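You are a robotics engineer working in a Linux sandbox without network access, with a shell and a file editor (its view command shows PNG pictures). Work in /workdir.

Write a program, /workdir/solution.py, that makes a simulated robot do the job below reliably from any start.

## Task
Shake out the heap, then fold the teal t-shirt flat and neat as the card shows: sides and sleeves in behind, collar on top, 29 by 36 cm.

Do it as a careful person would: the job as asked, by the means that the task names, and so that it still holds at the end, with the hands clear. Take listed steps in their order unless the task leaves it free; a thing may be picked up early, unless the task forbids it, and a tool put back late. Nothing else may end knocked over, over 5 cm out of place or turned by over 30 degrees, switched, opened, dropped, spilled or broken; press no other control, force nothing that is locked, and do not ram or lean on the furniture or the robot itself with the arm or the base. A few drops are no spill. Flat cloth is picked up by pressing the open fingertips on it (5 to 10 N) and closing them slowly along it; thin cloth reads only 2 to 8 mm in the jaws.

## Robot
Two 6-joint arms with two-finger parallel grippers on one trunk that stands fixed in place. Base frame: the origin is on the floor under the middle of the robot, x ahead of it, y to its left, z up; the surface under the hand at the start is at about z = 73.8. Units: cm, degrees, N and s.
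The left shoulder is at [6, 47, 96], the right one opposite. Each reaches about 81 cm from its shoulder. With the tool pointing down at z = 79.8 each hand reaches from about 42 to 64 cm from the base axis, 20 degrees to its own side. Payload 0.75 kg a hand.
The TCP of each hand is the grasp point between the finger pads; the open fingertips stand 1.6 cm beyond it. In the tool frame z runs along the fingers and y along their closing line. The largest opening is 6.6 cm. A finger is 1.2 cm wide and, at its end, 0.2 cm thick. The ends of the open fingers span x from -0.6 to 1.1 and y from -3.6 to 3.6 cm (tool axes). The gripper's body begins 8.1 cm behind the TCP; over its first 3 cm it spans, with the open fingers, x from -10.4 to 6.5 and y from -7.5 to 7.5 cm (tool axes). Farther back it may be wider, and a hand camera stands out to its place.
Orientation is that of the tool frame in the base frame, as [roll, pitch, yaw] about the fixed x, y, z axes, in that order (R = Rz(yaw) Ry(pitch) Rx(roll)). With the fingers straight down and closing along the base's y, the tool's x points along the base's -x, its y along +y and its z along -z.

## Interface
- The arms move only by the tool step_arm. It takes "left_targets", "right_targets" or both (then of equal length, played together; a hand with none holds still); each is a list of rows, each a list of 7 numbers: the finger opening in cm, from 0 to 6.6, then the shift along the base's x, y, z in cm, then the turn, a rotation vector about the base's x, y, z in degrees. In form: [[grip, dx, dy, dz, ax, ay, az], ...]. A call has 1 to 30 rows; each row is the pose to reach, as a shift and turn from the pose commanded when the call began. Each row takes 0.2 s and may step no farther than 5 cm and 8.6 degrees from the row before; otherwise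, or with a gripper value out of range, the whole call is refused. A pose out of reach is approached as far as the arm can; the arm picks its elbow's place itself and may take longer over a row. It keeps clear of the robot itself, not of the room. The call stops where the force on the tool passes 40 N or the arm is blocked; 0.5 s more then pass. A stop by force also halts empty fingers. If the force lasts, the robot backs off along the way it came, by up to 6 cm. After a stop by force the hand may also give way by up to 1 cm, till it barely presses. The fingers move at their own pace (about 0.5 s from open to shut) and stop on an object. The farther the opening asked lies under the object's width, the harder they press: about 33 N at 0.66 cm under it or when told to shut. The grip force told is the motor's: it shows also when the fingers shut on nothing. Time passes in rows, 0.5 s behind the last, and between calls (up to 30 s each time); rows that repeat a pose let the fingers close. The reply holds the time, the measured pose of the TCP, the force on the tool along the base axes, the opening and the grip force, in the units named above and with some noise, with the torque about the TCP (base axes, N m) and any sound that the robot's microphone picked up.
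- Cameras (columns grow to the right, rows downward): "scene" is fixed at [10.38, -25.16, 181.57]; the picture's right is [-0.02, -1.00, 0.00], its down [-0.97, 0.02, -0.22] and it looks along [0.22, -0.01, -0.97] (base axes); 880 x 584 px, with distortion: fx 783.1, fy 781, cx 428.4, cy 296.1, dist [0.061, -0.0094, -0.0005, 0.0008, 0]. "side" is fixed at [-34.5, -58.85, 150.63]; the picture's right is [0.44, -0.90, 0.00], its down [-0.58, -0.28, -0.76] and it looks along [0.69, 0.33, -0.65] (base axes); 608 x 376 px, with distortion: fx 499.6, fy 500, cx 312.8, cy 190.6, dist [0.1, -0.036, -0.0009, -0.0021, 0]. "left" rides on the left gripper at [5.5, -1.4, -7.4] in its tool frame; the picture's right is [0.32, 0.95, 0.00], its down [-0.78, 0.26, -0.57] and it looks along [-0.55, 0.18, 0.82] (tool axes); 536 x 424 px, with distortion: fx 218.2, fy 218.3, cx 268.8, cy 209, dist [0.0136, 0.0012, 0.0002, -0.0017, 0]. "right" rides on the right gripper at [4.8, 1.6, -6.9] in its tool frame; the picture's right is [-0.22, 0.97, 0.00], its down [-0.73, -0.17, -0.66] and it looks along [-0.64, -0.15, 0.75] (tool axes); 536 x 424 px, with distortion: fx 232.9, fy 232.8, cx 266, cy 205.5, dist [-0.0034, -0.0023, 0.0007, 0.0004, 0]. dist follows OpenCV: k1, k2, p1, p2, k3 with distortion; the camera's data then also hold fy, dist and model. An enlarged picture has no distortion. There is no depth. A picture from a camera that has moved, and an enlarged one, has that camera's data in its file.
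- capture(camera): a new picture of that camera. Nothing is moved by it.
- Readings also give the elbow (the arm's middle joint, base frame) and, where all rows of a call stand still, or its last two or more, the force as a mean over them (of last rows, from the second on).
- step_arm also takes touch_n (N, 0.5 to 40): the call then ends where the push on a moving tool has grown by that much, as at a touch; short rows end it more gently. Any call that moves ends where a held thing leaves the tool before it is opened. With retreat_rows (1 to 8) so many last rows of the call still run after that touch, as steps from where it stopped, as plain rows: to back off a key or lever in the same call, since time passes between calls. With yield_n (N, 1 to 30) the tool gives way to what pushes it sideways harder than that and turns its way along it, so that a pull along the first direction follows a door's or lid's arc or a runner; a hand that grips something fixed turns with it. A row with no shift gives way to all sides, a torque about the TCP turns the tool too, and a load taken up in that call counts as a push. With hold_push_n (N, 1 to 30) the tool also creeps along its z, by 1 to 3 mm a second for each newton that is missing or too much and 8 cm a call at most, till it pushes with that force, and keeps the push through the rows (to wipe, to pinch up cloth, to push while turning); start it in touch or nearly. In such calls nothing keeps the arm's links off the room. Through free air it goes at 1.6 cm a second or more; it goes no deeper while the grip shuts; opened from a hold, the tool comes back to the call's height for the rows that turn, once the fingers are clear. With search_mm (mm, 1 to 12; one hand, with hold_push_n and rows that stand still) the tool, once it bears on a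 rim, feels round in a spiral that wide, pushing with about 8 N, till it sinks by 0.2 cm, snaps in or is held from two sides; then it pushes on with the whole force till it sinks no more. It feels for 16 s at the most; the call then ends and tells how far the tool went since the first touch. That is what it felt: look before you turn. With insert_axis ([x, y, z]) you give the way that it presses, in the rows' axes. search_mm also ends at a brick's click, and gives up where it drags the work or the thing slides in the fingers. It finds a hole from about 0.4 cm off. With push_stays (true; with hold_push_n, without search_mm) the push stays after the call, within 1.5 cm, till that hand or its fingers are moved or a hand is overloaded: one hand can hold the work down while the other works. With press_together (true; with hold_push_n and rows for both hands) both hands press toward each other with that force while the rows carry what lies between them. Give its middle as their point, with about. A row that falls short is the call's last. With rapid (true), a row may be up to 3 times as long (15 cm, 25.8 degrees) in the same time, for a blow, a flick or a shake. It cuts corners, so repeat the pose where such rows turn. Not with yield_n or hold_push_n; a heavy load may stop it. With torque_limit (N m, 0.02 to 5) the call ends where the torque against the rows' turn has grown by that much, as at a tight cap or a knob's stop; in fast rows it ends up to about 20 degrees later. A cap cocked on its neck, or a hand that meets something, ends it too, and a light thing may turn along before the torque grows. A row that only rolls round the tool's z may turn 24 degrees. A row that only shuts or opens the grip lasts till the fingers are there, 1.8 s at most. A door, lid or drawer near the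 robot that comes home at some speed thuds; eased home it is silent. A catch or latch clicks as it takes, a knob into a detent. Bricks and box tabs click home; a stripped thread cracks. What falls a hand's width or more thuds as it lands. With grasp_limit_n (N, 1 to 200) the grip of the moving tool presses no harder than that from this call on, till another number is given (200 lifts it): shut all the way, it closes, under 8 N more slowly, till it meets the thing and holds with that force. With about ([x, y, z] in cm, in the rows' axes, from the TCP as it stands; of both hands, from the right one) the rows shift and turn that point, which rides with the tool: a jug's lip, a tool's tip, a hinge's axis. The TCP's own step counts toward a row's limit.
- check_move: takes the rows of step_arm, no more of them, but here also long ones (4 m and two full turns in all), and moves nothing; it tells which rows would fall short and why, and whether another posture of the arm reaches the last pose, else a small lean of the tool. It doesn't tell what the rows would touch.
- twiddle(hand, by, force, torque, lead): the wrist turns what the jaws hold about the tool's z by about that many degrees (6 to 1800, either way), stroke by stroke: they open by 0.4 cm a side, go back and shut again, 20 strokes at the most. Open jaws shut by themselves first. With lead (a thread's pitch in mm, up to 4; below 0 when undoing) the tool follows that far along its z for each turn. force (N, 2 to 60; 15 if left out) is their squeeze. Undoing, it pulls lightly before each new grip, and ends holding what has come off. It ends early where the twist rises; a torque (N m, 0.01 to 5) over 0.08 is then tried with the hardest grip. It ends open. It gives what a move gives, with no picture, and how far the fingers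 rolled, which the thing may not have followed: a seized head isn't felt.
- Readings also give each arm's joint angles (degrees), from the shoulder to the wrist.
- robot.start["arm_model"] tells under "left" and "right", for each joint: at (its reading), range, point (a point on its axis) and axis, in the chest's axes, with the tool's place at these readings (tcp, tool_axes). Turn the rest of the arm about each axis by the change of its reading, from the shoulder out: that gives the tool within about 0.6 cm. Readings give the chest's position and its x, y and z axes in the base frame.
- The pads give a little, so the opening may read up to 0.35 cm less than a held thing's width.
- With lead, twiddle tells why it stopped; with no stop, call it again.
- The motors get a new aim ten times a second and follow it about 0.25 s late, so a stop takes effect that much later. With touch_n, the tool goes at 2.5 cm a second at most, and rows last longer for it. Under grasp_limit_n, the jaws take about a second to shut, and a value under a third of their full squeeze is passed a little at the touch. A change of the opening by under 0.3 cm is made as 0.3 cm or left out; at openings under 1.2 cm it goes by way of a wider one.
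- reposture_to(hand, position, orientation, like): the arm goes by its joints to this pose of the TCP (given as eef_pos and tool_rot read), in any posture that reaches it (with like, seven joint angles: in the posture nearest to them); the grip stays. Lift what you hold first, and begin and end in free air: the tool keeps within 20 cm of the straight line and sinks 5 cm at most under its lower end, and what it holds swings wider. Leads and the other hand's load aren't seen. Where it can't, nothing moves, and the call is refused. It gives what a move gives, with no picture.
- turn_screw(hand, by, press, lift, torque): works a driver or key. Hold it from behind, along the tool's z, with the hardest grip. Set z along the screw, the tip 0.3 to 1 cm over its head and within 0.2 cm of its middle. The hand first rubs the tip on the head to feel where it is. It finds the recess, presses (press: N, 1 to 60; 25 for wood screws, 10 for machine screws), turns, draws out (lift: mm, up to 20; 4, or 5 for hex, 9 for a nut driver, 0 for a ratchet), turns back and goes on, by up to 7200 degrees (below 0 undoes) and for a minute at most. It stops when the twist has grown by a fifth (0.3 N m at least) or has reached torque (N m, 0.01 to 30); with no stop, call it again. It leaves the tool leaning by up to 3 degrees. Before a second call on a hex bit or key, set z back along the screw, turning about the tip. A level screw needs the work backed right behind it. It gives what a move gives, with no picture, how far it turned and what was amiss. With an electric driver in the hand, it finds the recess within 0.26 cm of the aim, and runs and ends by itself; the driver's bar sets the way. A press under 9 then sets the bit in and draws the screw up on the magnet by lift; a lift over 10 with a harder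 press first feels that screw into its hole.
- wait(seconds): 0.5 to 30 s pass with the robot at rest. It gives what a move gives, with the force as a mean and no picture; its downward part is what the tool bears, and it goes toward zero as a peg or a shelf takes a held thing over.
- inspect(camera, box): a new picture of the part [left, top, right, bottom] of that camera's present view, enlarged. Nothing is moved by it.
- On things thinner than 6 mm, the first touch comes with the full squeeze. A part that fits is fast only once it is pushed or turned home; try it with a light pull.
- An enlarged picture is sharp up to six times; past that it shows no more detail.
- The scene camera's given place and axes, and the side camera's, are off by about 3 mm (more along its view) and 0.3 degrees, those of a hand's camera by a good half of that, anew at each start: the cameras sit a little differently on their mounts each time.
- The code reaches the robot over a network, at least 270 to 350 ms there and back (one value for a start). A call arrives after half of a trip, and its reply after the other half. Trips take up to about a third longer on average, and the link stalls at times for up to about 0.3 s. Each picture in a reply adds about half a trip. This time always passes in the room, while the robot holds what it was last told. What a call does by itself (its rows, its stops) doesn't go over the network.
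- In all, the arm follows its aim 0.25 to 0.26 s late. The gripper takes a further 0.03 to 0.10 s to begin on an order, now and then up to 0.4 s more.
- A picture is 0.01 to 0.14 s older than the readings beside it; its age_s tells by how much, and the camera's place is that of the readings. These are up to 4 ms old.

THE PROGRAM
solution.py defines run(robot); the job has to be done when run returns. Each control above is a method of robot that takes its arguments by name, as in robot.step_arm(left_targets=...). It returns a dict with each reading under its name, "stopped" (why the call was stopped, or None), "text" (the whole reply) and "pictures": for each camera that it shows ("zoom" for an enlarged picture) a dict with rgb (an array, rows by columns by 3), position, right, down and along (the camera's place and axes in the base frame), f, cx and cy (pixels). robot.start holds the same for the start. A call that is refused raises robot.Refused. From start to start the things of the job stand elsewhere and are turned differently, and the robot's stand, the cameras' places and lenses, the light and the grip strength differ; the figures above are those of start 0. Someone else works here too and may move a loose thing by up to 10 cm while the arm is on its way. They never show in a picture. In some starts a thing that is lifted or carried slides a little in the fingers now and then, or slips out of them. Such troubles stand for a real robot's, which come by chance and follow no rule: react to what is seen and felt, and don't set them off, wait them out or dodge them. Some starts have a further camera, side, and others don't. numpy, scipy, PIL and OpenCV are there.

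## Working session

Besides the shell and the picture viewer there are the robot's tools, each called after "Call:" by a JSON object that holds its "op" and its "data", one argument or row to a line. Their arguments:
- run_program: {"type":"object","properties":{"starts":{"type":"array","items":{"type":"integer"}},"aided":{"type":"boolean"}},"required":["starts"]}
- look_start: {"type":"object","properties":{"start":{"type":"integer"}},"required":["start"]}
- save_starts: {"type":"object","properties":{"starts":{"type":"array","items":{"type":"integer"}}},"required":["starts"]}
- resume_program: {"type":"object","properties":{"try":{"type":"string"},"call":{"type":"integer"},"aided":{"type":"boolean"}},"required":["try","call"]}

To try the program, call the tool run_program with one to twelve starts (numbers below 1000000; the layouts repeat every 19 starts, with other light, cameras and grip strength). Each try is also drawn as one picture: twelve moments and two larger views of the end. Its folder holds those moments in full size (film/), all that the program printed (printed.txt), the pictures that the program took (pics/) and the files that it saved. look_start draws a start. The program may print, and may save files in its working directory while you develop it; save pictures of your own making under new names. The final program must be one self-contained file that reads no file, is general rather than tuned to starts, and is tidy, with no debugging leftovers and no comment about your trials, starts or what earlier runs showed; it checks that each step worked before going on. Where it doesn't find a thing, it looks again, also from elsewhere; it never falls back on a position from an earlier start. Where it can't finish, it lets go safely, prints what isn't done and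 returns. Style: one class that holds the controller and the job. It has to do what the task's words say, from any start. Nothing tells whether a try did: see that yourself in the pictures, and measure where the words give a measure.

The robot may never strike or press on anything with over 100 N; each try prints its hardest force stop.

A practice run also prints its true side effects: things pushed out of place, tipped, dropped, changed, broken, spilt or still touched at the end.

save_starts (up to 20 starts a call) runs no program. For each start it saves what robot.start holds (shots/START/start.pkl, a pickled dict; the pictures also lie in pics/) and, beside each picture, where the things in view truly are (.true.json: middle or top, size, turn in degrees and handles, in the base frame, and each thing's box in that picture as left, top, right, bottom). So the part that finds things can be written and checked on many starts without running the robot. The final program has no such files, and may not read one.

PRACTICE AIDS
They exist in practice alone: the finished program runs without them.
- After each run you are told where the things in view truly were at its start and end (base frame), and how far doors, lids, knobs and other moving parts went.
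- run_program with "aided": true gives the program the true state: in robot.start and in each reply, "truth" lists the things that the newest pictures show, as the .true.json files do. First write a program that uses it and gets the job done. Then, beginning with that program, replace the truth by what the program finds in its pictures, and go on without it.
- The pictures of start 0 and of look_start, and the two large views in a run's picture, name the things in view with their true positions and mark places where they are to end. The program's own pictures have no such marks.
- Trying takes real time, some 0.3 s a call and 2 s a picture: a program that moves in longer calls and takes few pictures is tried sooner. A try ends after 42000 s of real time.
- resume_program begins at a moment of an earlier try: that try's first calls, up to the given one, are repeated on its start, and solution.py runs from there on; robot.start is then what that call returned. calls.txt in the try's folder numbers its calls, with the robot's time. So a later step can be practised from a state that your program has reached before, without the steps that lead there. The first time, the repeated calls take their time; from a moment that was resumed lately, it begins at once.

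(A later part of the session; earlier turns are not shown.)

```bash
cd /workdir; cat dev/e12.py dev/e13.py dev/e14.py; cat dev/mock.py; ls -d */ ; ls runs 2>/dev/null
```

```text
def run(robot):
    s = Base(robot)
    th = 12; d = along(th); c = np.array([25, -14.])
    P = lambda a, z, w=46.5, **k: s.pair(c + a * d, th, w, z, **k)
    s.carry(P(-4, 68), {"rows": 2}, P(1, 63, step=3), P(46, 19, 45, step=5), P(49, 13, 42, step=3))
    s.let_go()
    m = s.survey("laid")
    pts = GRID[m > 0]; n = along(th + 90)
    u = pts @ d; u0 = u.min() + 35.5
    v = (pts @ n)[abs(u - u0) < 1]
    print("width", v.max() - v.min())
    s.pinch({"left": (u0 * d + (v.max() - 1.8) * n, th - 90), "right": (u0 * d + (v.min() + 1.8) * n, th + 90)}, 3.5)
    w = v.max() - v.min() - 3.6
    c0 = u0 * d + (v.max() + v.min()) / 2 * n
    legs = [s.pair(c0 - 2 * d, th, w + 1, 10, step=4), s.pair(c0 - 8 * d, th, w + 4, 40)]
    th = 25; d = along(th); c = np.array([28, -15.])
    s.carry(*legs, P(-3, 39, w + 4), {"rows": 2}, P(4, 34, w + 4, step=3), P(30, 9, w + 3, step=4), P(35, 3.5, w + 1, step=3), P(36, 2.2, w, step=1))
    s.let_go()
    s.survey("half"); s.shot("side")

def run(robot):
    s = Base(robot)
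    th = 12; d = along(th)
    P = lambda a, z, w=46.5, **k: s.pair(c + a * along(th), th, w, z, **k)
    m = s.survey("laid")
    pts = GRID[m > 0]; n = along(th + 90)
    u = pts @ d; u0 = u.min() + 33
    v = (pts @ n)[abs(u - u0) < 1]
    s.pinch({"left": (u0 * d + (v.max() - 2.2) * n, th - 90), "right": (u0 * d + (v.min() + 2.2) * n, th + 90)}, 3.5)
    w = v.max() - v.min() - 4.4
    c0 = u0 * d + (v.max() + v.min()) / 2 * n
    legs = [s.pair(c0 - 2 * d, th, w + 1, 10, step=4), s.pair(c0 - 8 * d, th, w + 4, 40)]
    th = 25; d = along(th); c = np.array([30, -15.]); n = along(th + 90)
    s.carry(*legs, P(-3, 37, w + 4), {"rows": 2}, P(4, 32, w + 4, step=3), P(28, 9, w + 3, step=4), P(33, 3.5, w + 1, step=3), P(34, 2.4, w, step=1))
    s.let_go()
    m = s.survey("half")
    pts = GRID[m > 0]; u = pts @ d; v = pts @ n
    band = abs(u - u.max() + 5) < 1
    v0 = (v[band].max() + v[band].min()) / 2 + 14.5
    u1 = u[abs(v - v0) < 1].max()
    w = 26.5
    B = (u1 - 1.8) * d + v0 * n; A = B - w * d
    print("A", A, "B", B)
    s.pinch({"left": (B, th - 180), "right": (A, th)}, 5)
    c = (A + B) / 2; th -= 90
    legs = [P(0, 10, w + 1, step=3), P(10, 35, w + 2.5), P(15, 55, w + 2.5)]
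    th = -20; c = np.array([35, -4.])
    s.carry(*legs, P(0, 56, w + 2.5), P(0, 52, w + 2.5, step=8), P(0, 58, w + 2.5, step=8), {"rows": 2})
    s.survey("hang"); s.shot("side")
    s.carry(P(0, 53, w + 2.5), P(4, 49, w + 2.5, step=3), P(10, 46, w + 2.5, step=3), P(30, 30.5, w + 2.5, step=4), P(29, 28, w + 2.5, step=3))
    s.survey("turn")
    s.carry(P(21, 25, w + 2.5, step=4), P(6, 11, w + 2, step=4), P(1, 4, w + 1, step=3), P(0, 2.8, w, step=1))
    s.let_go()
    s.survey("done"); s.shot("side")

def run(robot):
    s = Base(robot)
    th = 12; d = along(th)
    P = lambda a, z, w=46.5, **k: s.pair(c + a * along(th), th, w, z, **k)
    th = 25; d = along(th)
    A = np.array([27.6, -0.6]) + 1.0 * d; B = np.array([57.7, 13.4]) - 1.0 * d
    w = np.linalg.norm(A - B)
    s.pinch({"left": (B, th - 90), "right": (A, th + 90)}, 4.5)
    def P(a, z, w, **k):
        leg = s.pair(c + a * along(th), th, w, z, **k)
        return {**leg, **{h: (leg[h][0], leg[h][1] + 90) for h in HANDS}}
    c = (A + B) / 2; th -= 90
    legs = [P(0, 10, w + 1, step=3), P(10, 35, w + 2.5), P(15, 55, w + 2.5)]
    th = -20; c = np.array([35, -4.])
    s.carry(*legs, P(0, 56, w + 2.5), P(0, 52, w + 2.5, step=8), P(0, 58, w + 2.5, step=8), {"rows": 2})
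    s.survey("hang"); s.shot("side")
    s.carry(P(0, 53, w + 2.5), P(4, 49, w + 2.5, step=3), P(10, 46, w + 2.5, step=3), P(30, 30.5, w + 2.5, step=4), P(29, 28, w + 2.5, step=3))
    s.survey("turn")
    s.carry(P(21, 25, w + 2.5, step=4), P(6, 11, w + 2, step=4), P(1, 4, w + 1, step=3), P(0, 2.8, w, step=1))
    s.let_go()
    s.survey("done"); s.shot("side")
"""dry run: python3 dev/mock.py RUN  (state = end of that run; pictures repeat)"""
import sys, json, glob, re, pickle, os, runpy, numpy as np, cv2
sys.path.insert(0,'/workdir/dev')
import lib
from scipy.spatial.transform import Rotation as Rot
def load(f):
    cam=json.load(open(f[:-4]+'.json')); cam={k:(np.array(v,float) if isinstance(v,list) else v) for k,v in cam.items()}
    cam['rgb']=cv2.imread(f)[...,::-1].copy(); return cam
class Mock:
    class Refused(Exception): pass
    def __init__(s,run,upto=None):
        s.run='/workdir/runs/'+run
        s.st=pickle.load(open('/workdir/shots/%d/start.pkl'%(int(run.split('start')[1])%19),'rb'))
        txt=open(s.run+'/printed.txt').read()
        if upto: txt=txt.split('#%d '%(int(upto)+1))[0]
        for h in('left','right'):
            m=re.findall(r'\| %s (\[.*?\]).*? w ([\d.]+)'%h[0],txt)
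            if m: s.st[h+'_eef_pos']=eval(m[-1][0]); s.st[h+'_gripper_width']=float(m[-1][1])
        m=re.findall(r'TRUTH \S* (\[\[.*?\]\]) neck (\[.*?\])',txt)
        if m: s.st['truth']=[dict(name='shirt',own_corners=eval(m[-1][0]),neck=eval(m[-1][1]),lies_open=0,top_z=0,centre=[36,-8,78],corners=eval(m[-1][0]))]
        s.start=s.st; s.b=lib.Base(s)
        for h in('left','right'):
            R=s.b.easy(h,np.array(s.st[h+'_eef_pos']))
            if R is not None: s.st[h+'_tool_rot']=list(R.as_euler('xyz',degrees=True))
    def step_arm(s,rapid=False,**k):
        s.st=dict(s.st); f=3 if rapid else 1
        for h in('left','right'):
            rows=k.get(h+'_targets')
            if not rows: continue
            assert len(rows)<=30
            p0=np.array(s.st[h+'_eef_pos']); R0=Rot.from_euler('xyz',s.st[h+'_tool_rot'],degrees=True); pp,Rp=p0,R0
            for i,r in enumerate(rows):
                assert 0<=r[0]<=6.6
                p=p0+r[1:4]; R=Rot.from_rotvec(r[4:],degrees=True)*R0
                assert np.linalg.norm(p-pp)<=5*f and np.degrees((R*Rp.inv()).magnitude())<=8.6*f,(h,i,r)
                q=s.b.joints(h,p,R)
                if q is None or q[1]>70 or q[1]<-104 or not 6<q[4]<126 or abs(q[5])>175: print('   MOCK short',h,i,p.round(1),None if q is None else q.round())
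                pp,Rp=p,R
            s.st[h+'_eef_pos']=[round(float(v),2) for v in p]; s.st[h+'_tool_rot']=list(R.as_euler('xyz',degrees=True)); s.st[h+'_gripper_width']=max(r[0],.3); n=len(rows)
        s.st['clock']+=.2*n+.85
        return s.st
    def wait(s,seconds): return s.st
    def capture(s,camera):
        return dict(text='',stopped=None,pictures={camera:load(sorted(glob.glob(s.run+'/pics/*_%s.png'%camera) or ['/workdir/shots/0/pics/000_%s.png'%camera])[-1])})
    def inspect(s,camera,box):
        return dict(text='',stopped=None,pictures={'zoom':s.capture(camera)['pictures'][camera]})
if __name__=='__main__':
    os.makedirs('/tmp/mock',exist_ok=True); os.chdir('/tmp/mock')
    runpy.run_path('/workdir/solution.py')['run'](Mock(*sys.argv[1:]))
dev/
pics/
runs/
shots/
start0/
view/
002_start0
003_start0
003_start1
003_start3
003_start5
004_start0
005_start0
006_start0
007_start0
008_start0
009_start0
010_start0
011_start0
012_start0
013_start0
014_start0
015_start0
016_start0
```

```bash
cd /workdir; ls view | tail -40; ls runs/016_start0 runs/016_start0/pics runs/016_start0/film; cat runs/016_start0/printed.txt | cut -c1-330; cat start0/pics/000_scene.json; cat shots/0/pics/000_scene.true.json
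```

```text
a.png
card.png
m.png
runs/016_start0:
calls.txt
film
film.png
pics
printed.txt
solution.py

runs/016_start0/film:
00_87s.png
01_93s.png
02_103s.png
03_110s.png
04_117s.png
05_130s.png
06_130s.png
07_134s.png
08_140s.png
09_149s.png
10_150s.png
11_151s.png

runs/016_start0/pics:
075_scene.json
075_scene.png
076_side.json
076_side.png
078_scene.json
078_scene.png
084_scene.json
084_scene.png
085_side.json
085_side.png
#1 step_arm real 3/3 t=120.6 | l [56.28, 13.17, 77.76] err [-0.4 -0.  -0.1] F [0.6, -0.8, 1.1] w 4.50 gf 0.1 | r [28.65, -0.42, 78.64] err [ 0.1 -0.2  0.7] F [-0.2, 0.5, 1.5] w 4.50 gf 0.0
#2 step_arm real 21/24 t=122.9 | l [56.72, 12.81, 75.96] err [ 0.  -0.4 -0.2] F [-1.4, 1.2, 9.2] w 4.53 gf 0.1 | r [28.66, -0.15, 75.67] err [ 0.2  0.  -0.5] F [-2.3, -3.3, 10.4] w 4.47 gf 0.0
#3 step_arm real 95/119 t=130.1 | l [56.47, 12.15, 76.0] err [-0.2 -0.7  0.4] F [-4.8, 1.5, 10.5] w 0.23 gf 33.4 | r [29.22, -0.03, 75.65] err [0.6 0.1 0.4] F [0.7, -0.2, 9.2] w 0.40 gf 12.1
#4 step_arm real 38/157 t=134.0 | l [62.12, -1.57, 123.69] err [ 21.4 -13.4  -8.1] F [-3.8, -1.5, 1.4] w 0.20 gf 33.0 | r [34.34, -13.87, 127.81] err [ 5.1  6.  -4. ] F [5.0, 2.2, 0.0] w 0.38 gf 11.1 left hand out of reach, approached as far as the arm can: row 13 (row 13: the arm is stretched; short by 4.5 cm and 7.0 degrees)
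#5 capture real 3/160
   TRUTH hang [[59.1, -0.7, 74.0], [61.1, -11.2, 90.4], [40.2, -7.4, 107.7], [40.3, -16.1, 77.5]] neck [31.4, -15.6, 114.3] open 0.12 top 127.9
#6 capture real 4/164
#7 step_arm real 33/196 t=139.9 | l [67.31, 1.16, 100.52] err [-0.7 -0.8 -1.3] F [0.9, -7.0, 0.8] w 0.20 gf 32.8 | r [55.54, -28.68, 102.13] err [-0.9  1.1  0.3] F [1.1, 4.5, 0.1] w 0.35 gf 10.6
#8 capture real 4/200
   TRUTH turn [[43.2, 10.0, 74.4], [61.4, 3.0, 74.0], [55.4, -18.3, 81.4], [42.3, -11.7, 74.0]] neck [57.2, -33.4, 88.9] open 0.35 top 102.0
#9 step_arm real 32/232 t=144.3 | l [40.79, 11.44, 77.35] err [0.5 0.8 0.8] F [-1.3, -6.9, 0.8] w 0.20 gf 32.9 | r [28.98, -18.46, 77.62] err [-0.7  0.2  1. ] F [1.7, 6.4, 1.4] w 0.40 gf 11.6
#10 step_arm real 13/244 t=145.6 | l [41.98, 13.27, 77.1] err [1.6 2.4 0.5] F [-0.5, 0.2, 1.4] w 3.50 gf 0.1 | r [28.85, -19.18, 77.25] err [-0.7 -0.3  0.7] F [0.8, 1.1, -0.2] w 3.50 gf 0.1
#11 step_arm real 18/262 t=147.5 | l [38.35, 17.16, 99.72] err [ 1.4  2.7 -1.1] F [1.1, -0.6, -1.1] w 3.50 gf 0.0 | r [26.74, -22.53, 100.65] err [-0.5 -0.9 -0.1] F [0.9, 0.6, -1.2] w 3.50 gf 0.0
#12 step_arm real 3/265 t=149.2 | l [36.8, 30.0, 107.11] err [  4.8 -18.   -8.9] F [1.8, -1.6, 1.3] w 4.70 gf 0.0 | r [27.97, -32.73, 105.59] err [ -4.   25.3 -10.4] F [-0.8, 0.7, -0.5] w 4.72 gf 0.0 right hand out of reach, approached as far as the arm can: row 4 (row 4: joint 6 at its end (1 is at the shoulder); short by 4.1 c
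#13 capture real 1/266
   TRUTH done [[42.0, 11.2, 74.3], [59.1, 4.6, 74.0], [44.7, -12.0, 75.4], [41.3, -10.0, 74.0]] neck [38.9, -24.5, 74.0] open 0.37 top 79.8
#14 capture real 1/267
{"position": [10.38, -25.16, 181.57], "right": [-0.0248, -0.9997, 0.0], "down": [-0.9745, 0.0241, -0.2232], "along": [0.2231, -0.0055, -0.9748], "f": 783.1, "cx": 428.4, "cy": 296.1, "fy": 781.0, "dist": [0.061, -0.0094, -0.0005, 0.0008, 0], "model": "radial", "age_s": 0.117}{"time_s": 0.0, "things": [{"name": "teal t-shirt", "centre": [35.5, -13.3, 78.2], "corners": [[35.8, -24.8, 74.1], [50.8, -9.0, 74.6], [33.9, -0.4, 74.9], [25.6, -13.3, 80.0]], "top_z": 88.3, "own_corners": [[42.1, -20.0, 74.2], [33.3, -13.7, 74.0], [50.2, -11.4, 75.0], [35.3, -22.4, 74.0]], "lies_open": 0.12, "neck": [30.8, -2.9, 74.3], "box": [242, 188, 419, 358]}, {"name": "folding card", "centre": [37.9, -62.9, 83.7], "size": [36.0, 14.3, 19.6], "yaw": -141.0, "tilt": 0, "foot_top_z": [73.8, 93.5], "box": [581, 91, 889, 397]}]}
```

View /workdir/start0/pics/000_scene.png

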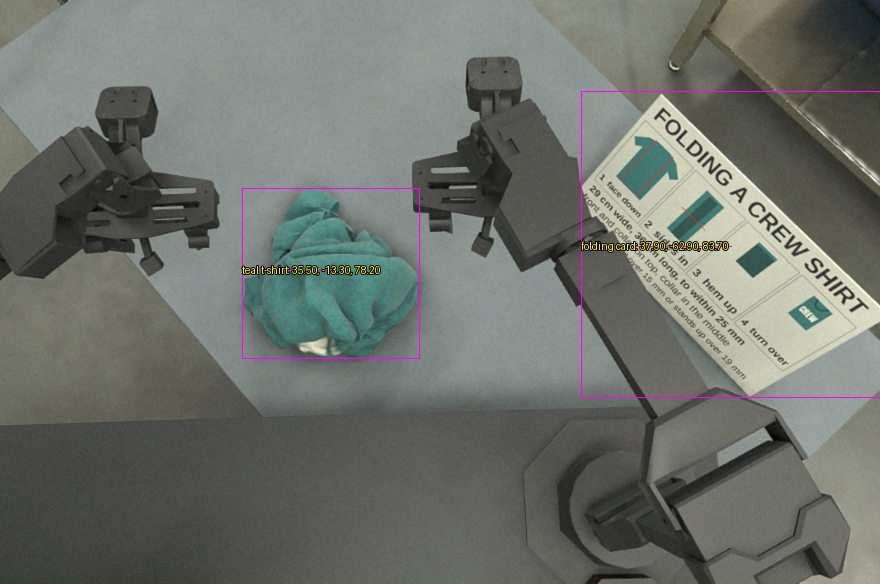

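View /workdir/start0/pics/000_side.png

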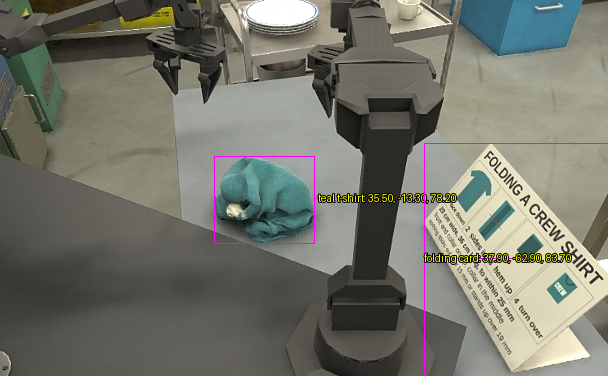

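View /workdir/view/card.png

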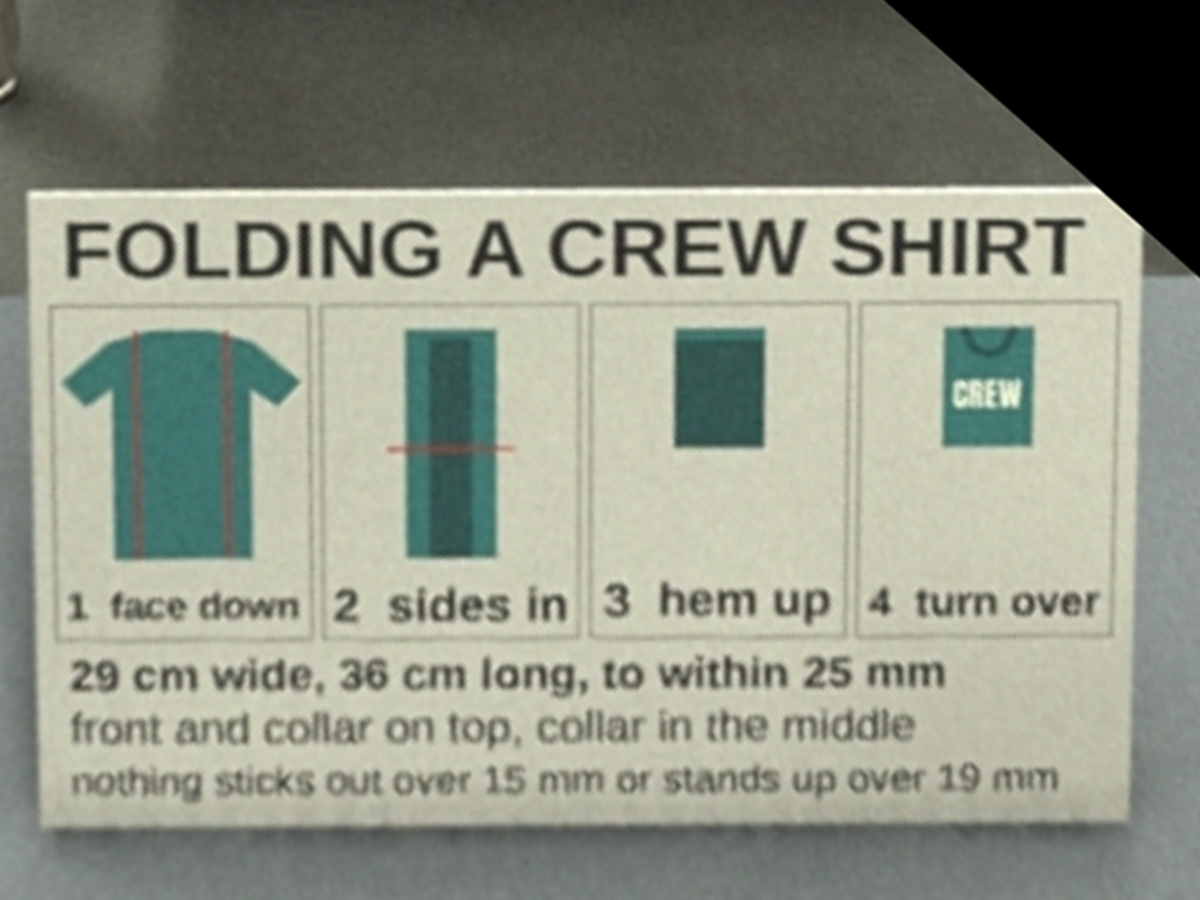

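View /workdir/runs/016_start0/film.png

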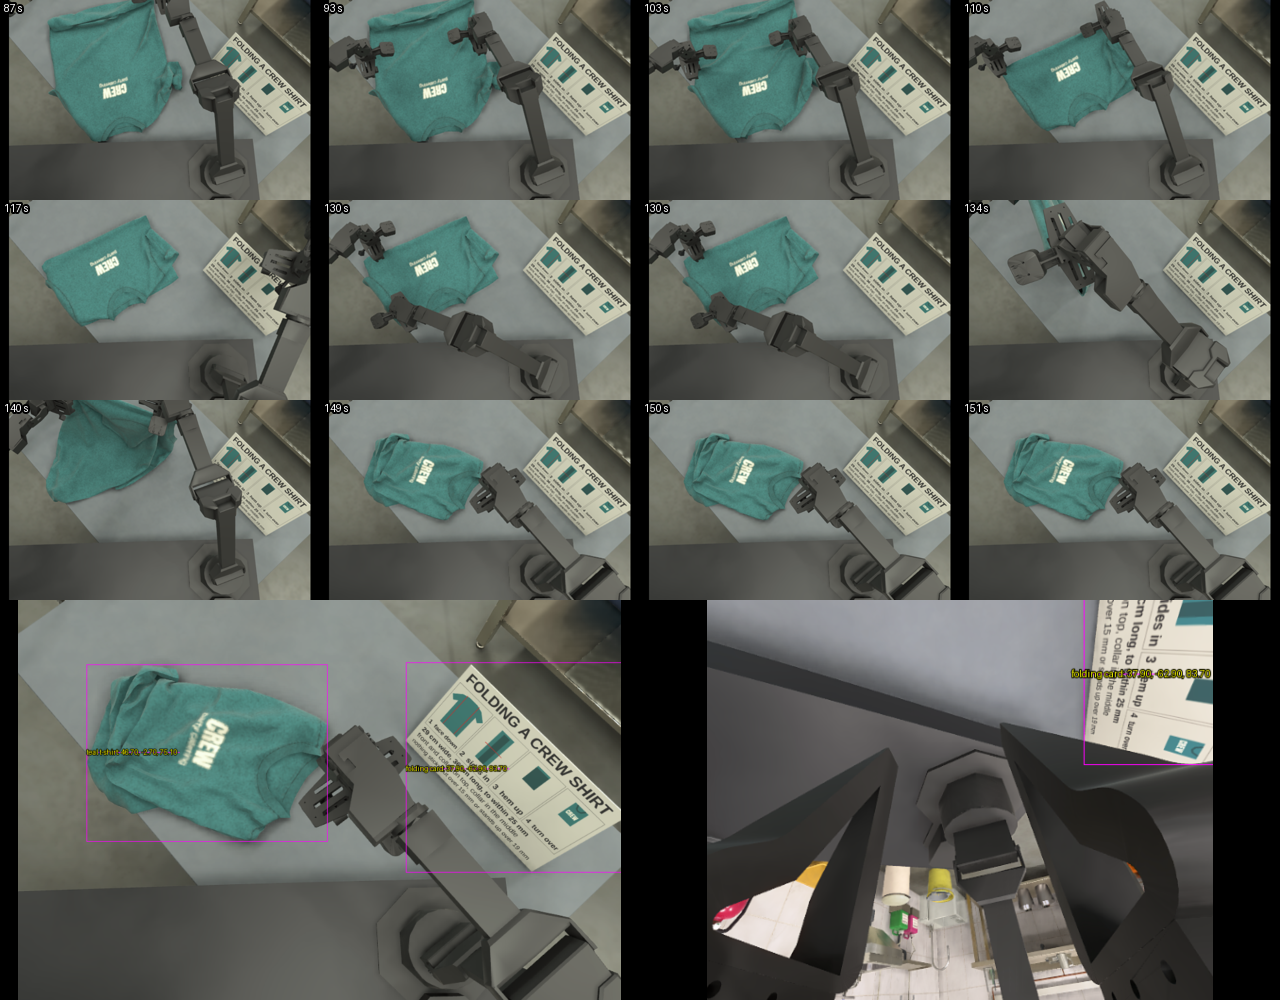

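```bash
cd /workdir; cat dev/lay.py dev/tab.py topv.py dev/search.py; for i in 2 6 8 11; do echo "## e$i"; cat dev/e$i.py; done
```

```text
import pickle, json, glob, numpy as np, cv2, sys
sys.path.insert(0,'/workdir/dev')
from lib import *
tabs=pickle.load(open('/workdir/dev/tables.pkl','rb'))
print(tabs[0] if not isinstance(tabs,dict) else list(tabs.items())[0])
ims=[]
for i in range(19):
    st=pickle.load(open('/workdir/shots/%d/start.pkl'%i,'rb'))
    card=None
    for f in glob.glob('/workdir/shots/%d/pics/*.true.json'%i):
        for t in json.load(open(f))['things']:
            if 'card' in t['name']: card=t
    im=top_view(st['pictures']['scene'],74,st['pictures']['scene']['rgb'])[...,::-1].copy()
    if card:
        c=np.array(card['centre'][:2]); a=along(card['yaw'])*18; b=along(card['yaw']+90)*7.15
        P=np.array([c+a+b,c+a-b,c-a-b,c-a+b]); print(i,card['centre'],card['yaw'],P.round(0).tolist())
        cv2.polylines(im,[to_map(P).astype(np.int32)],True,(0,0,255),2)
    for y in (47,-47): cv2.circle(im,tuple(to_map([6,y]).astype(int).tolist()),71*4,(0,255,255),1)
    cv2.putText(im,str(i),(70,100),0,1.2,(0,255,255),2)
    ims.append(cv2.resize(im[60:500,60:640],None,fx=.6,fy=.6,interpolation=cv2.INTER_AREA))
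ims.append(ims[0]*0)
cv2.imwrite('/workdir/view/a.png',np.vstack([np.hstack(ims[i:i+5]) for i in range(0,20,5)]))
import sys; sys.path.insert(0,'dev')
from lib import *
import json
from scipy import ndimage as ni
def edge(feat,valid,angs,offs,ts,origin):
    best=None
    for a in angs:
        u=along(a); v=along(a-90)
        P=origin+offs[:,None,None]*v+ts[None,:,None]*u
        def smp(img,P):
            m=to_map(P).astype(np.float32); return cv2.remap(img,m[...,0],m[...,1],cv2.INTER_LINEAR)
        d=smp(feat,P+0.8*v)-smp(feat,P-0.8*v); ok=(smp(valid,P+1.5*v)>.99)&(smp(valid,P-1.5*v)>.99)
        yield a,np.clip(d,-.05,.05)*ok
ims=[];res={}
for i in range(19):
    d=pickle.load(open(f'shots/{i}/start.pkl','rb'))
    th=[t for c in ('scene','side','left','right') for t in json.load(open(f'shots/{i}/pics/000_{c}.true.json'))['things']]
    card=[t for t in th if 'card' in t['name']]
    z=min(c[2] for c in th[0]['own_corners'])-.15
    cam=d['pictures']['scene']
    top=top_view(cam,z,cam['rgb']); valid=top_view(cam,z,(1-cv2.dilate(teal(cam['rgb']),np.ones((7,7)))).astype(np.float32))
    c=np.log(cv2.GaussianBlur(top.astype(np.float32),(0,0),1)+3)
    feat=c[...,2]-(c[...,0]+c[...,1])/2
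    o=np.array([20.,0]); out=[]
    offs=np.arange(-15,15,.25)
    sc=[(s.sum(1).max(),a,offs[s.sum(1).argmax()]) for a,s in edge(feat,valid,np.arange(30,60,.5),offs,np.arange(0,65,.5),o)]
    _,a,v0=max(sc)
    offs=np.arange(55,90,.25)
    _,s=next(edge(feat,valid,[a],offs,np.arange(-65,65,.5),o)); v1=offs[s.sum(1).argmin()]
    offs=np.arange(45,85,.25)
    _,s2=next(edge(feat,valid,[a+90],offs,-np.arange(v0,v1,.5),o)); u1=offs[s2.sum(1).argmin()]
    cs=''
    if card:
        q=np.array(card[0]['centre'][:2])-o; cs=(round(q@along(a)-u1,1),round(q@along(a-90)-v0,1),card[0]['yaw']+180-a)
    q=np.array(th[0]['centre'][:2])-o
    print(i,'z',round(z,1),'ang',a,'v0',v0,'width',v1-v0,'u1',u1,round(s2.sum(1).min(),1),cs,'heap',round(q@along(a),1),round(q@along(a-90)-v0,1))
    res[i]=dict(z=z,a=a,v0=v0,v1=v1,u1=u1,card=card[0] if card else None,heap=th[0]['centre'])
    im=top[...,::-1].copy()
    P=[o+u*along(a)+v*along(a-90) for u,v in((-60,v0),(u1,v0),(u1,v1),(-60,v1))]
    cv2.polylines(im,[to_map(P).astype(int)],False,(0,0,255),1)
    if card:
        c=card[0]; P=[c['centre'][:2]+along(c['yaw'])*18*p+along(c['yaw']+90)*7.15*q for p,q in((1,1),(1,-1),(-1,-1),(-1,1))]
        cv2.polylines(im,[to_map(P).astype(int)],True,(255,0,0),1)
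    ims.append(cv2.resize(im,None,fx=.6,fy=.6,interpolation=cv2.INTER_AREA))
pickle.dump(res,open('dev/tables.pkl','wb'))
ims.append(ims[0]*0)
cv2.imwrite('view/m.png',np.vstack([np.hstack(ims[r*4:r*4+4]) for r in range(5)]))
import sys, cv2, numpy as np
sys.path.insert(0,'/workdir/dev')
import lib, mock
# usage: topv.py out z x0 x1 y0 y1 ppc files...
out=sys.argv[1]; z,x0,x1,y0,y1,ppc=map(float,sys.argv[2:8])
ims=[]
for f in sys.argv[8:]:
    cam=mock.load(f)
    Y,X=np.meshgrid(np.arange(y1,y0,-1/ppc),np.arange(x1,x0,-1/ppc))
    u=lib.project(cam,np.dstack([X,Y,X*0+z])).astype(np.float32)
    im=cv2.remap(cam['rgb'][...,::-1].copy(),u[...,0],u[...,1],cv2.INTER_CUBIC)
    for x in range(int(np.ceil(x0/10))*10,int(x1)+1,10):
        cv2.putText(im,str(x),(0,int((x1-x)*ppc)+4),0,0.4,(0,255,255),1)
        for y in range(int(np.ceil(y0/10))*10,int(y1)+1,10):
            cv2.drawMarker(im,(int((y1-y)*ppc),int((x1-x)*ppc)),(0,255,255),cv2.MARKER_CROSS,5)
            cv2.putText(im,str(y),(int((y1-y)*ppc)-10,12),0,0.4,(0,255,255),1)
    ims.append(im)
cv2.imwrite(out,np.hstack(ims))
import sys; sys.path.insert(0,'dev')
from lib import *
T=pickle.load(open('dev/tables.pkl','rb'))
L=np.array([6,47.]);Rr=np.array([6,-47.])
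TH,CX,CY=np.meshgrid(np.arange(40,141,2.5),np.arange(35,75,1.),np.arange(-30,20,1.),indexing='ij')
C=np.stack([CX,CY],-1); D=np.stack([np.cos(np.radians(TH)),np.sin(np.radians(TH))],-1); N=np.stack([D[...,1],-D[...,0]],-1)
for i,t in T.items():
    if not t['card']: continue
    c=t['card']
    def cardd(P):
        q=P-c['centre'][:2]; a=np.abs(q@along(c['yaw']))-18; b=np.abs(q@along(c['yaw']+90))-7.15
        return np.where((a>0)&(b>0),np.hypot(a,b),np.maximum(a,b))
    def tab(P): return (P-[20,0])@along(t['a']-90)-t['v0']
    out=[]
    for sg in (1,-1): # 1: collar left
        P=lambda a,b: C+sg*(a-32)*D+b*N
        hs,ss=(Rr,L) if sg==1 else (L,Rr)
        dist=lambda p,s: np.linalg.norm(p-s,axis=-1)
        near=[tab(P(2,-21.5))-2,tab(P(57,-20))-2,P(2,-21.5)[...,0]-23,P(57,-20)[...,0]-23,cardd(P(2,-21.5))-6,cardd(P(57,-20))-6,cardd(P(2,-7))-6,cardd(P(57,-8))-6,71-dist(P(2,-7),hs),71-dist(P(57,-8),ss)]
        body=[cardd(P(a,b)) for a,b in [(0,x) for x in range(-23,15,4)]+[(64,x) for x in (-9,0,9)]+[(62,14.5),(62,-14.5),(59,-22),(54,-30),(50,-37)]+[(a,-23) for a in range(0,45,5)]]
        far=[71-dist(P(2,7.5),hs),71-dist(P(57,8.5),ss),74-dist(P(2,14.5),hs),74-dist(P(57,14.5),ss),cardd(P(2,7))-6,cardd(P(57,8))-6]
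        for name,m in (('all',near+body+far),):
            m=np.min(m,0); k=np.unravel_index(m.argmax(),m.shape)
            out.append('%s %s margin %.1f th %.0f c %s'%('collarL' if sg==1 else 'collarR',name,m[k],TH[k],C[k]))
    print(i,t['a'],t['v0'],c['centre'][:2],c['yaw'],' | '.join(out))
## e2

class E(Base):
    def pinch(s, h, xy, opening=4.0, spin=0):
        p = np.array([*xy, s.table + TIP])
        R = s.easy(h, p - [0, 0, 1.5])
        z = R.apply([0, 0, 1.0])
        p = np.array([*xy, s.table]) - TIP * z
        s.go({h: (p + [0, 0, 10], R, opening)}, {h: (p + [0, 0, 2.5], R), "step": 4}, fast=True)
        err = s.last[h + "_eef_pos"] - s.p[h]
        s.go({h: (p + [-err[0], -err[1], -1.0], R), "step": 1.2})
        s.go({h: (None, None, 0), "rows": 6})

    def hang(s, h, xy):
        o = OTHER[h]
        top = np.array([*xy, 160.0])
        while s.easy(h, top) is None:
            top[2] -= 2
        az = heading(top - s.shoulder[o])
        watch = np.array([*(s.shoulder[o][:2] + 27 * along(az)), 112])
        s.go({h: s.at(h, [*s.p[h][:2], 100]), o: (None, None, OPEN)}, {h: s.at(h, [*xy, 125]), o: (watch, attitude(az, 55), OPEN)}, {h: s.at(h, top)},
             {h: s.at(h, top - [0, 0, 10])}, {h: s.at(h, top)}, {h: s.at(h, top - [0, 0, 10])}, {h: s.at(h, top)}, {"rows": 3}, fast=True)
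        cam = s.shot(o)
        s.tell("hang")
        m = largest(teal(cam["rgb"]))
        v, u = np.nonzero(m)
        d = rays(cam, np.stack([u, v], 1))
        n = np.append(unit((top - cam["position"])[:2]), 0)
        P = cam["position"] + d * ((top - cam["position"]) @ n / (d @ n))[:, None]
        low = P[:, 2].min()
        print("lowest", P[np.argmin(P[:, 2])], "top", top)
        s.shot("side")
        return float(np.clip(top[2] - max(low, s.table - 8), 35, 95))

    def trail(s, h, length, to):
        a = s.p[h].copy()
        z0 = min(a[2], s.table + length)
        run = np.linalg.norm(np.array(to) - a[:2])
        s.go({h: s.at(h, [*a[:2], z0])}, {h: s.at(h, [*to, max(s.table + length - 30, s.table + 12)]), "step": 6}, fast=True)
        m = s.survey("trail")
        pts = GRID[m > 0]
        d = unit(a[:2] - to)
        tip = pts[np.argmax(pts @ d)]
        near = pts[np.linalg.norm(pts - tip, axis=1) < 5].mean(0)
        g = tip + 2.0 * unit(near - tip)
        s.draw("trail", m, [tip, g])
        u = project(s.cam, np.array([[*tip, s.table]]))[0]
        s.call("inspect", camera="scene", box=[int(max(0, u[0] - 150)), int(max(0, u[1] - 100)), int(min(880, u[0] + 150)), int(min(584, u[1] + 100))])
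        return g

def run(robot):
    s = E(robot)
    s.table = min(c[2] for c in s.truth["own_corners"]) - 0.15
    c = s.truth["centre"]
    s.go({"left": s.at("left", [22, 28, 110]), "right": s.at("right", [c[0], c[1], 100])}, {"right": s.at("right", [c[0], c[1], s.table + 8]), "step": 5}, fast=True)
    s.go({"right": (None, None, 0), "rows": 5})
    L = s.hang("right", [38, -5])
    g = s.trail("right", L, [42, -35])
    s.pinch("left", g)
    L = s.hang("left", [35, -2])
    g = s.trail("left", L, [52, 25])
    s.pinch("right", g)
    s.go({"right": s.at("right", [*s.p["right"][:2], 100])}, {"left": s.at("left", [55, 38, 130]), "right": s.at("right", [55, -38, 130])}, fast=True)
    s.survey("both"); s.shot("side")
## e6

def run(robot):
    s = Base(robot)
    s.survey()
    HR, HL = [np.array(c[:2]) for c in s.truth["own_corners"][:2]]
    n = unit(HL - HR); d = np.array([n[1], -n[0]])
    s.pinch({"left": (HL - 2 * n + 1.5 * d, heading(-n)), "right": (HR + 2 * n + 2 * d, heading(n))})
    th = 8; d = along(th); c = np.array([27, -13.])
    P = lambda a, z, w=41.5, **k: s.pair(c + a * d, th, w, z, **k)
    s.carry(P(16, 12, 41, step=4), P(24, 40), P(18, 70), P(2, 73), {"rows": 3})
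    s.survey("hang"); s.shot("side")
    s.carry(P(-3, 72), P(-1, 66, step=4), P(44, 24, step=5), P(47, 17, step=4))
    s.survey("down"); s.shot("side")
    s.carry(P(33, 14, step=4), P(25, 3, step=3))
    s.release()
    m = s.survey("laid"); s.draw("laid", m); s.shot("side")
## e8

def run(robot):
    s = Base(robot)
    s.release(["right"])
    s.pinch({"right": (np.array([24.8, 0.5]), 85)})
    T = s.table
    s.carry(dict(left=([66, 20, T + 25], -80), right=([28, -12, T + 25], 90), step=5))
    th = 0; d = along(th); c = np.array([0, -8.])
    P = lambda a, z, w, **k: s.pair(c + a * d, th, w, z, (8, 0), **k)
    s.carry(P(45, 45, 55), P(36, 58, 58))
    w = s.stretch()
    s.carry(P(36, 52, w, step=8), P(36, 60, w, step=8), P(36, 52, w, step=8), P(36, 60, w, step=8), {"rows": 2})
    s.survey("hang"); s.shot("side")
    s.carry(P(23, 58, w), P(24, 52, w, step=3), P(30, 48, w, step=3), P(70, 10, w, step=5), P(74, 5, w, step=3))
    s.survey("down"); s.shot("side")
    s.carry(dict(left=([71, -8 + w / 2, T + 9], None), right=([75, -8 - w / 2, T + 2.2], None), step=2), dict(left=([66, -8 + w / 2, T + 2.8], None), step=3))
    s.release()
    m = s.survey("laid"); s.shot("side")
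## e11

def run(robot):
    s = Base(robot)
    T = s.table
    def P(a, z, w, **k):
        leg = s.pair(c + a * along(th), th, w, z, **k)
        leg["right"] = (leg["right"][0], th - 90)
        return leg
    th = -25; c = np.array([36.5, 0.])
    s.carry(P(0, 56, 66), P(0, 50, 66, step=8), P(0, 57, 66, step=8), {"rows": 2})
    s.tell("hang")
    s.carry(P(-2, 53, 66), P(2, 49, 66, step=3), P(9, 46, 66, step=3), P(30, 30.5, 66, step=4), P(29, 28, 66, step=3))
    s.survey("turn")
    s.carry(P(21, 25, 65.5, step=4), P(6, 11, 63.5, step=4), P(0, 3.5, 61.5, step=3), P(-0.5, 2.2, 58.5, step=1))
    s.survey("down")
    s.go({h: (None, None, 3) for h in HANDS})
    s.carry(P(0, 4, 62, step=2), P(0, 25, 64))
    s.go({h: s.parked(h) for h in HANDS}, fast=True)
    m = s.survey("laid"); s.shot("side")
    pts = GRID[m > 0]
    (cx, cy), (a, b), ang = cv2.minAreaRect(pts.astype(np.float32))
    ax = along(ang if a > b else ang + 90); ax *= np.sign(ax[1]); n = np.array([-ax[1], ax[0]])
    print("strip", a, b, heading(ax))
    u = pts @ ax; u0 = u.min() + 35
    v = (pts @ n)[abs(u - u0) < 1]
    th = heading(ax)
    s.pinch({"left": (u0 * ax + (v.max() - 1.5) * n, th - 90), "right": (u0 * ax + (v.min() + 1.5) * n, th)}, 5.0)
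    w = v.max() - v.min()
    c = u0 * ax + (v.max() + v.min()) / 2 * n
    def Q(a, z, **k):
        leg = s.pair(c + a * along(th), th, w, z, **k)
        leg["right"] = (leg["right"][0], th)
        return leg
    legs = [Q(-2, 8, step=4), Q(-8, 22), Q(-19, 32), Q(-17, 31), Q(-10, 25, step=4), Q(-2, 12, step=4)]
    w -= 2.5
    s.carry(*legs, Q(1, 2.5, step=3))
    s.go({h: (None, None, 4) for h in HANDS})
    w += 4
    s.carry(Q(0, 5, step=2), Q(-4, 25))
    s.go({h: s.parked(h) for h in HANDS}, fast=True)
    m = s.survey("done"); s.shot("side")
```

```bash
cd /workdir; python3 dev/lay.py; python3 dev/tab.py
```

```text
(0, {'z': 73.85, 'a': np.float64(38.5), 'v0': np.float64(0.5), 'v1': np.float64(87.5), 'u1': np.float64(65.25), 'card': {'name': 'folding card', 'centre': [37.9, -62.9, 83.7], 'size': [36.0, 14.3, 19.6], 'yaw': -141.0, 'tilt': 0, 'foot_top_z': [73.8, 93.5], 'box': [581, 91, 889, 397]}, 'heap': [35.5, -13.3, 78.2]})
0 [37.9, -62.9, 83.7] -141.0 [[28.0, -80.0], [19.0, -69.0], [47.0, -46.0], [56.0, -57.0]]
2 [38.1, -54.3, 83.3] -147.0 [[27.0, -70.0], [19.0, -58.0], [49.0, -39.0], [57.0, -50.0]]
3 [36.0, -61.6, 83.2] -149.0 [[24.0, -77.0], [17.0, -65.0], [48.0, -46.0], [55.0, -58.0]]
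5 [36.3, -55.1, 83.8] -136.0 [[28.0, -73.0], [18.0, -62.0], [44.0, -37.0], [54.0, -48.0]]
6 [35.0, -49.8, 83.1] -118.0 [[33.0, -69.0], [20.0, -62.0], [37.0, -31.0], [50.0, -37.0]]
8 [32.0, -56.7, 82.9] -118.0 [[30.0, -76.0], [17.0, -69.0], [34.0, -37.0], [47.0, -44.0]]
9 [32.5, -56.7, 83.0] -112.0 [[32.0, -76.0], [19.0, -71.0], [33.0, -37.0], [46.0, -43.0]]
11 [30.9, -59.3, 83.3] -139.0 [[22.0, -77.0], [13.0, -66.0], [40.0, -42.0], [49.0, -53.0]]
16 [43.4, -54.9, 83.0] -156.0 [[30.0, -69.0], [24.0, -56.0], [57.0, -41.0], [63.0, -54.0]]
17 [37.4, -53.2, 83.3] -144.0 [[27.0, -70.0], [19.0, -58.0], [48.0, -37.0], [56.0, -48.0]]
0 z 73.8 ang 38.5 v0 0.5 width 87.0 u1 65.25 -1.0 (np.float64(-90.4), np.float64(59.9), np.float64(0.5)) heap 3.9 19.6
1 z 73.8 ang 48.0 v0 -3.0 width 69.75 u1 66.0 -2.8  heap 6.7 16.7
2 z 73.4 ang 45.5 v0 0.25 width 76.0 u1 62.5 -1.5 (np.float64(-88.5), np.float64(50.7), np.float64(-12.5)) heap 3.8 19.0
3 z 73.3 ang 43.5 v0 -1.0 width 69.5 u1 67.25 -3.0 (np.float64(-98.0), np.float64(56.7), np.float64(-12.5)) heap 11.1 15.9
4 z 74.2 ang 45.0 v0 1.0 width 73.25 u1 59.5 -1.0  heap 5.4 15.2
5 z 73.9 ang 49.0 v0 -0.75 width 65.75 u1 50.25 -0.1 (np.float64(-81.1), np.float64(49.2), np.float64(-5.0)) heap 8.4 19.2
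6 z 73.2 ang 41.5 v0 -4.5 width 74.25 u1 66.75 -0.6 (np.float64(-88.5), np.float64(51.7), np.float64(20.5)) heap 10.2 17.8
7 z 74.0 ang 45.5 v0 -2.25 width 68.75 u1 47.0 -0.0  heap 7.7 16.7
8 z 73.0 ang 40.0 v0 -1.0 width 70.25 u1 45.0 0.0 (np.float64(-72.3), np.float64(52.1), np.float64(22.0)) heap 8.1 17.2
9 z 73.1 ang 46.0 v0 -2.5 width 70.25 u1 64.25 -6.4 (np.float64(-96.4), np.float64(50.9), np.float64(22.0)) heap 3.6 19.0
10 z 74.5 ang 42.0 v0 -2.25 width 83.0 u1 66.25 -1.2  heap 5.6 18.9
11 z 73.4 ang 42.5 v0 -1.5 width 69.25 u1 49.5 -0.2 (np.float64(-81.5), np.float64(52.6), np.float64(-1.5)) heap 6.7 18.5
12 z 74.8 ang 50.5 v0 -3.5 width 78.0 u1 66.0 -1.0  heap 10.8 17.4
13 z 73.0 ang 38.5 v0 -2.25 width 70.25 u1 65.5 -4.1  heap 6.0 17.6
14 z 74.0 ang 48.5 v0 -2.25 width 69.25 u1 68.0 -6.0  heap 11.4 16.7
15 z 74.0 ang 38.0 v0 -1.0 width 80.75 u1 64.5 -5.3  heap 8.1 17.5
16 z 73.1 ang 43.5 v0 -0.25 width 69.75 u1 65.5 -4.4 (np.float64(-86.3), np.float64(56.2), np.float64(-19.5)) heap 9.2 17.9
17 z 73.4 ang 50.0 v0 -3.0 width 70.5 u1 48.75 -0.1 (np.float64(-78.3), np.float64(50.5), np.float64(-14.0)) heap 5.4 18.0
18 z 73.3 ang 40.0 v0 -0.5 width 84.25 u1 66.25 -2.5  heap 9.9 17.6
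```

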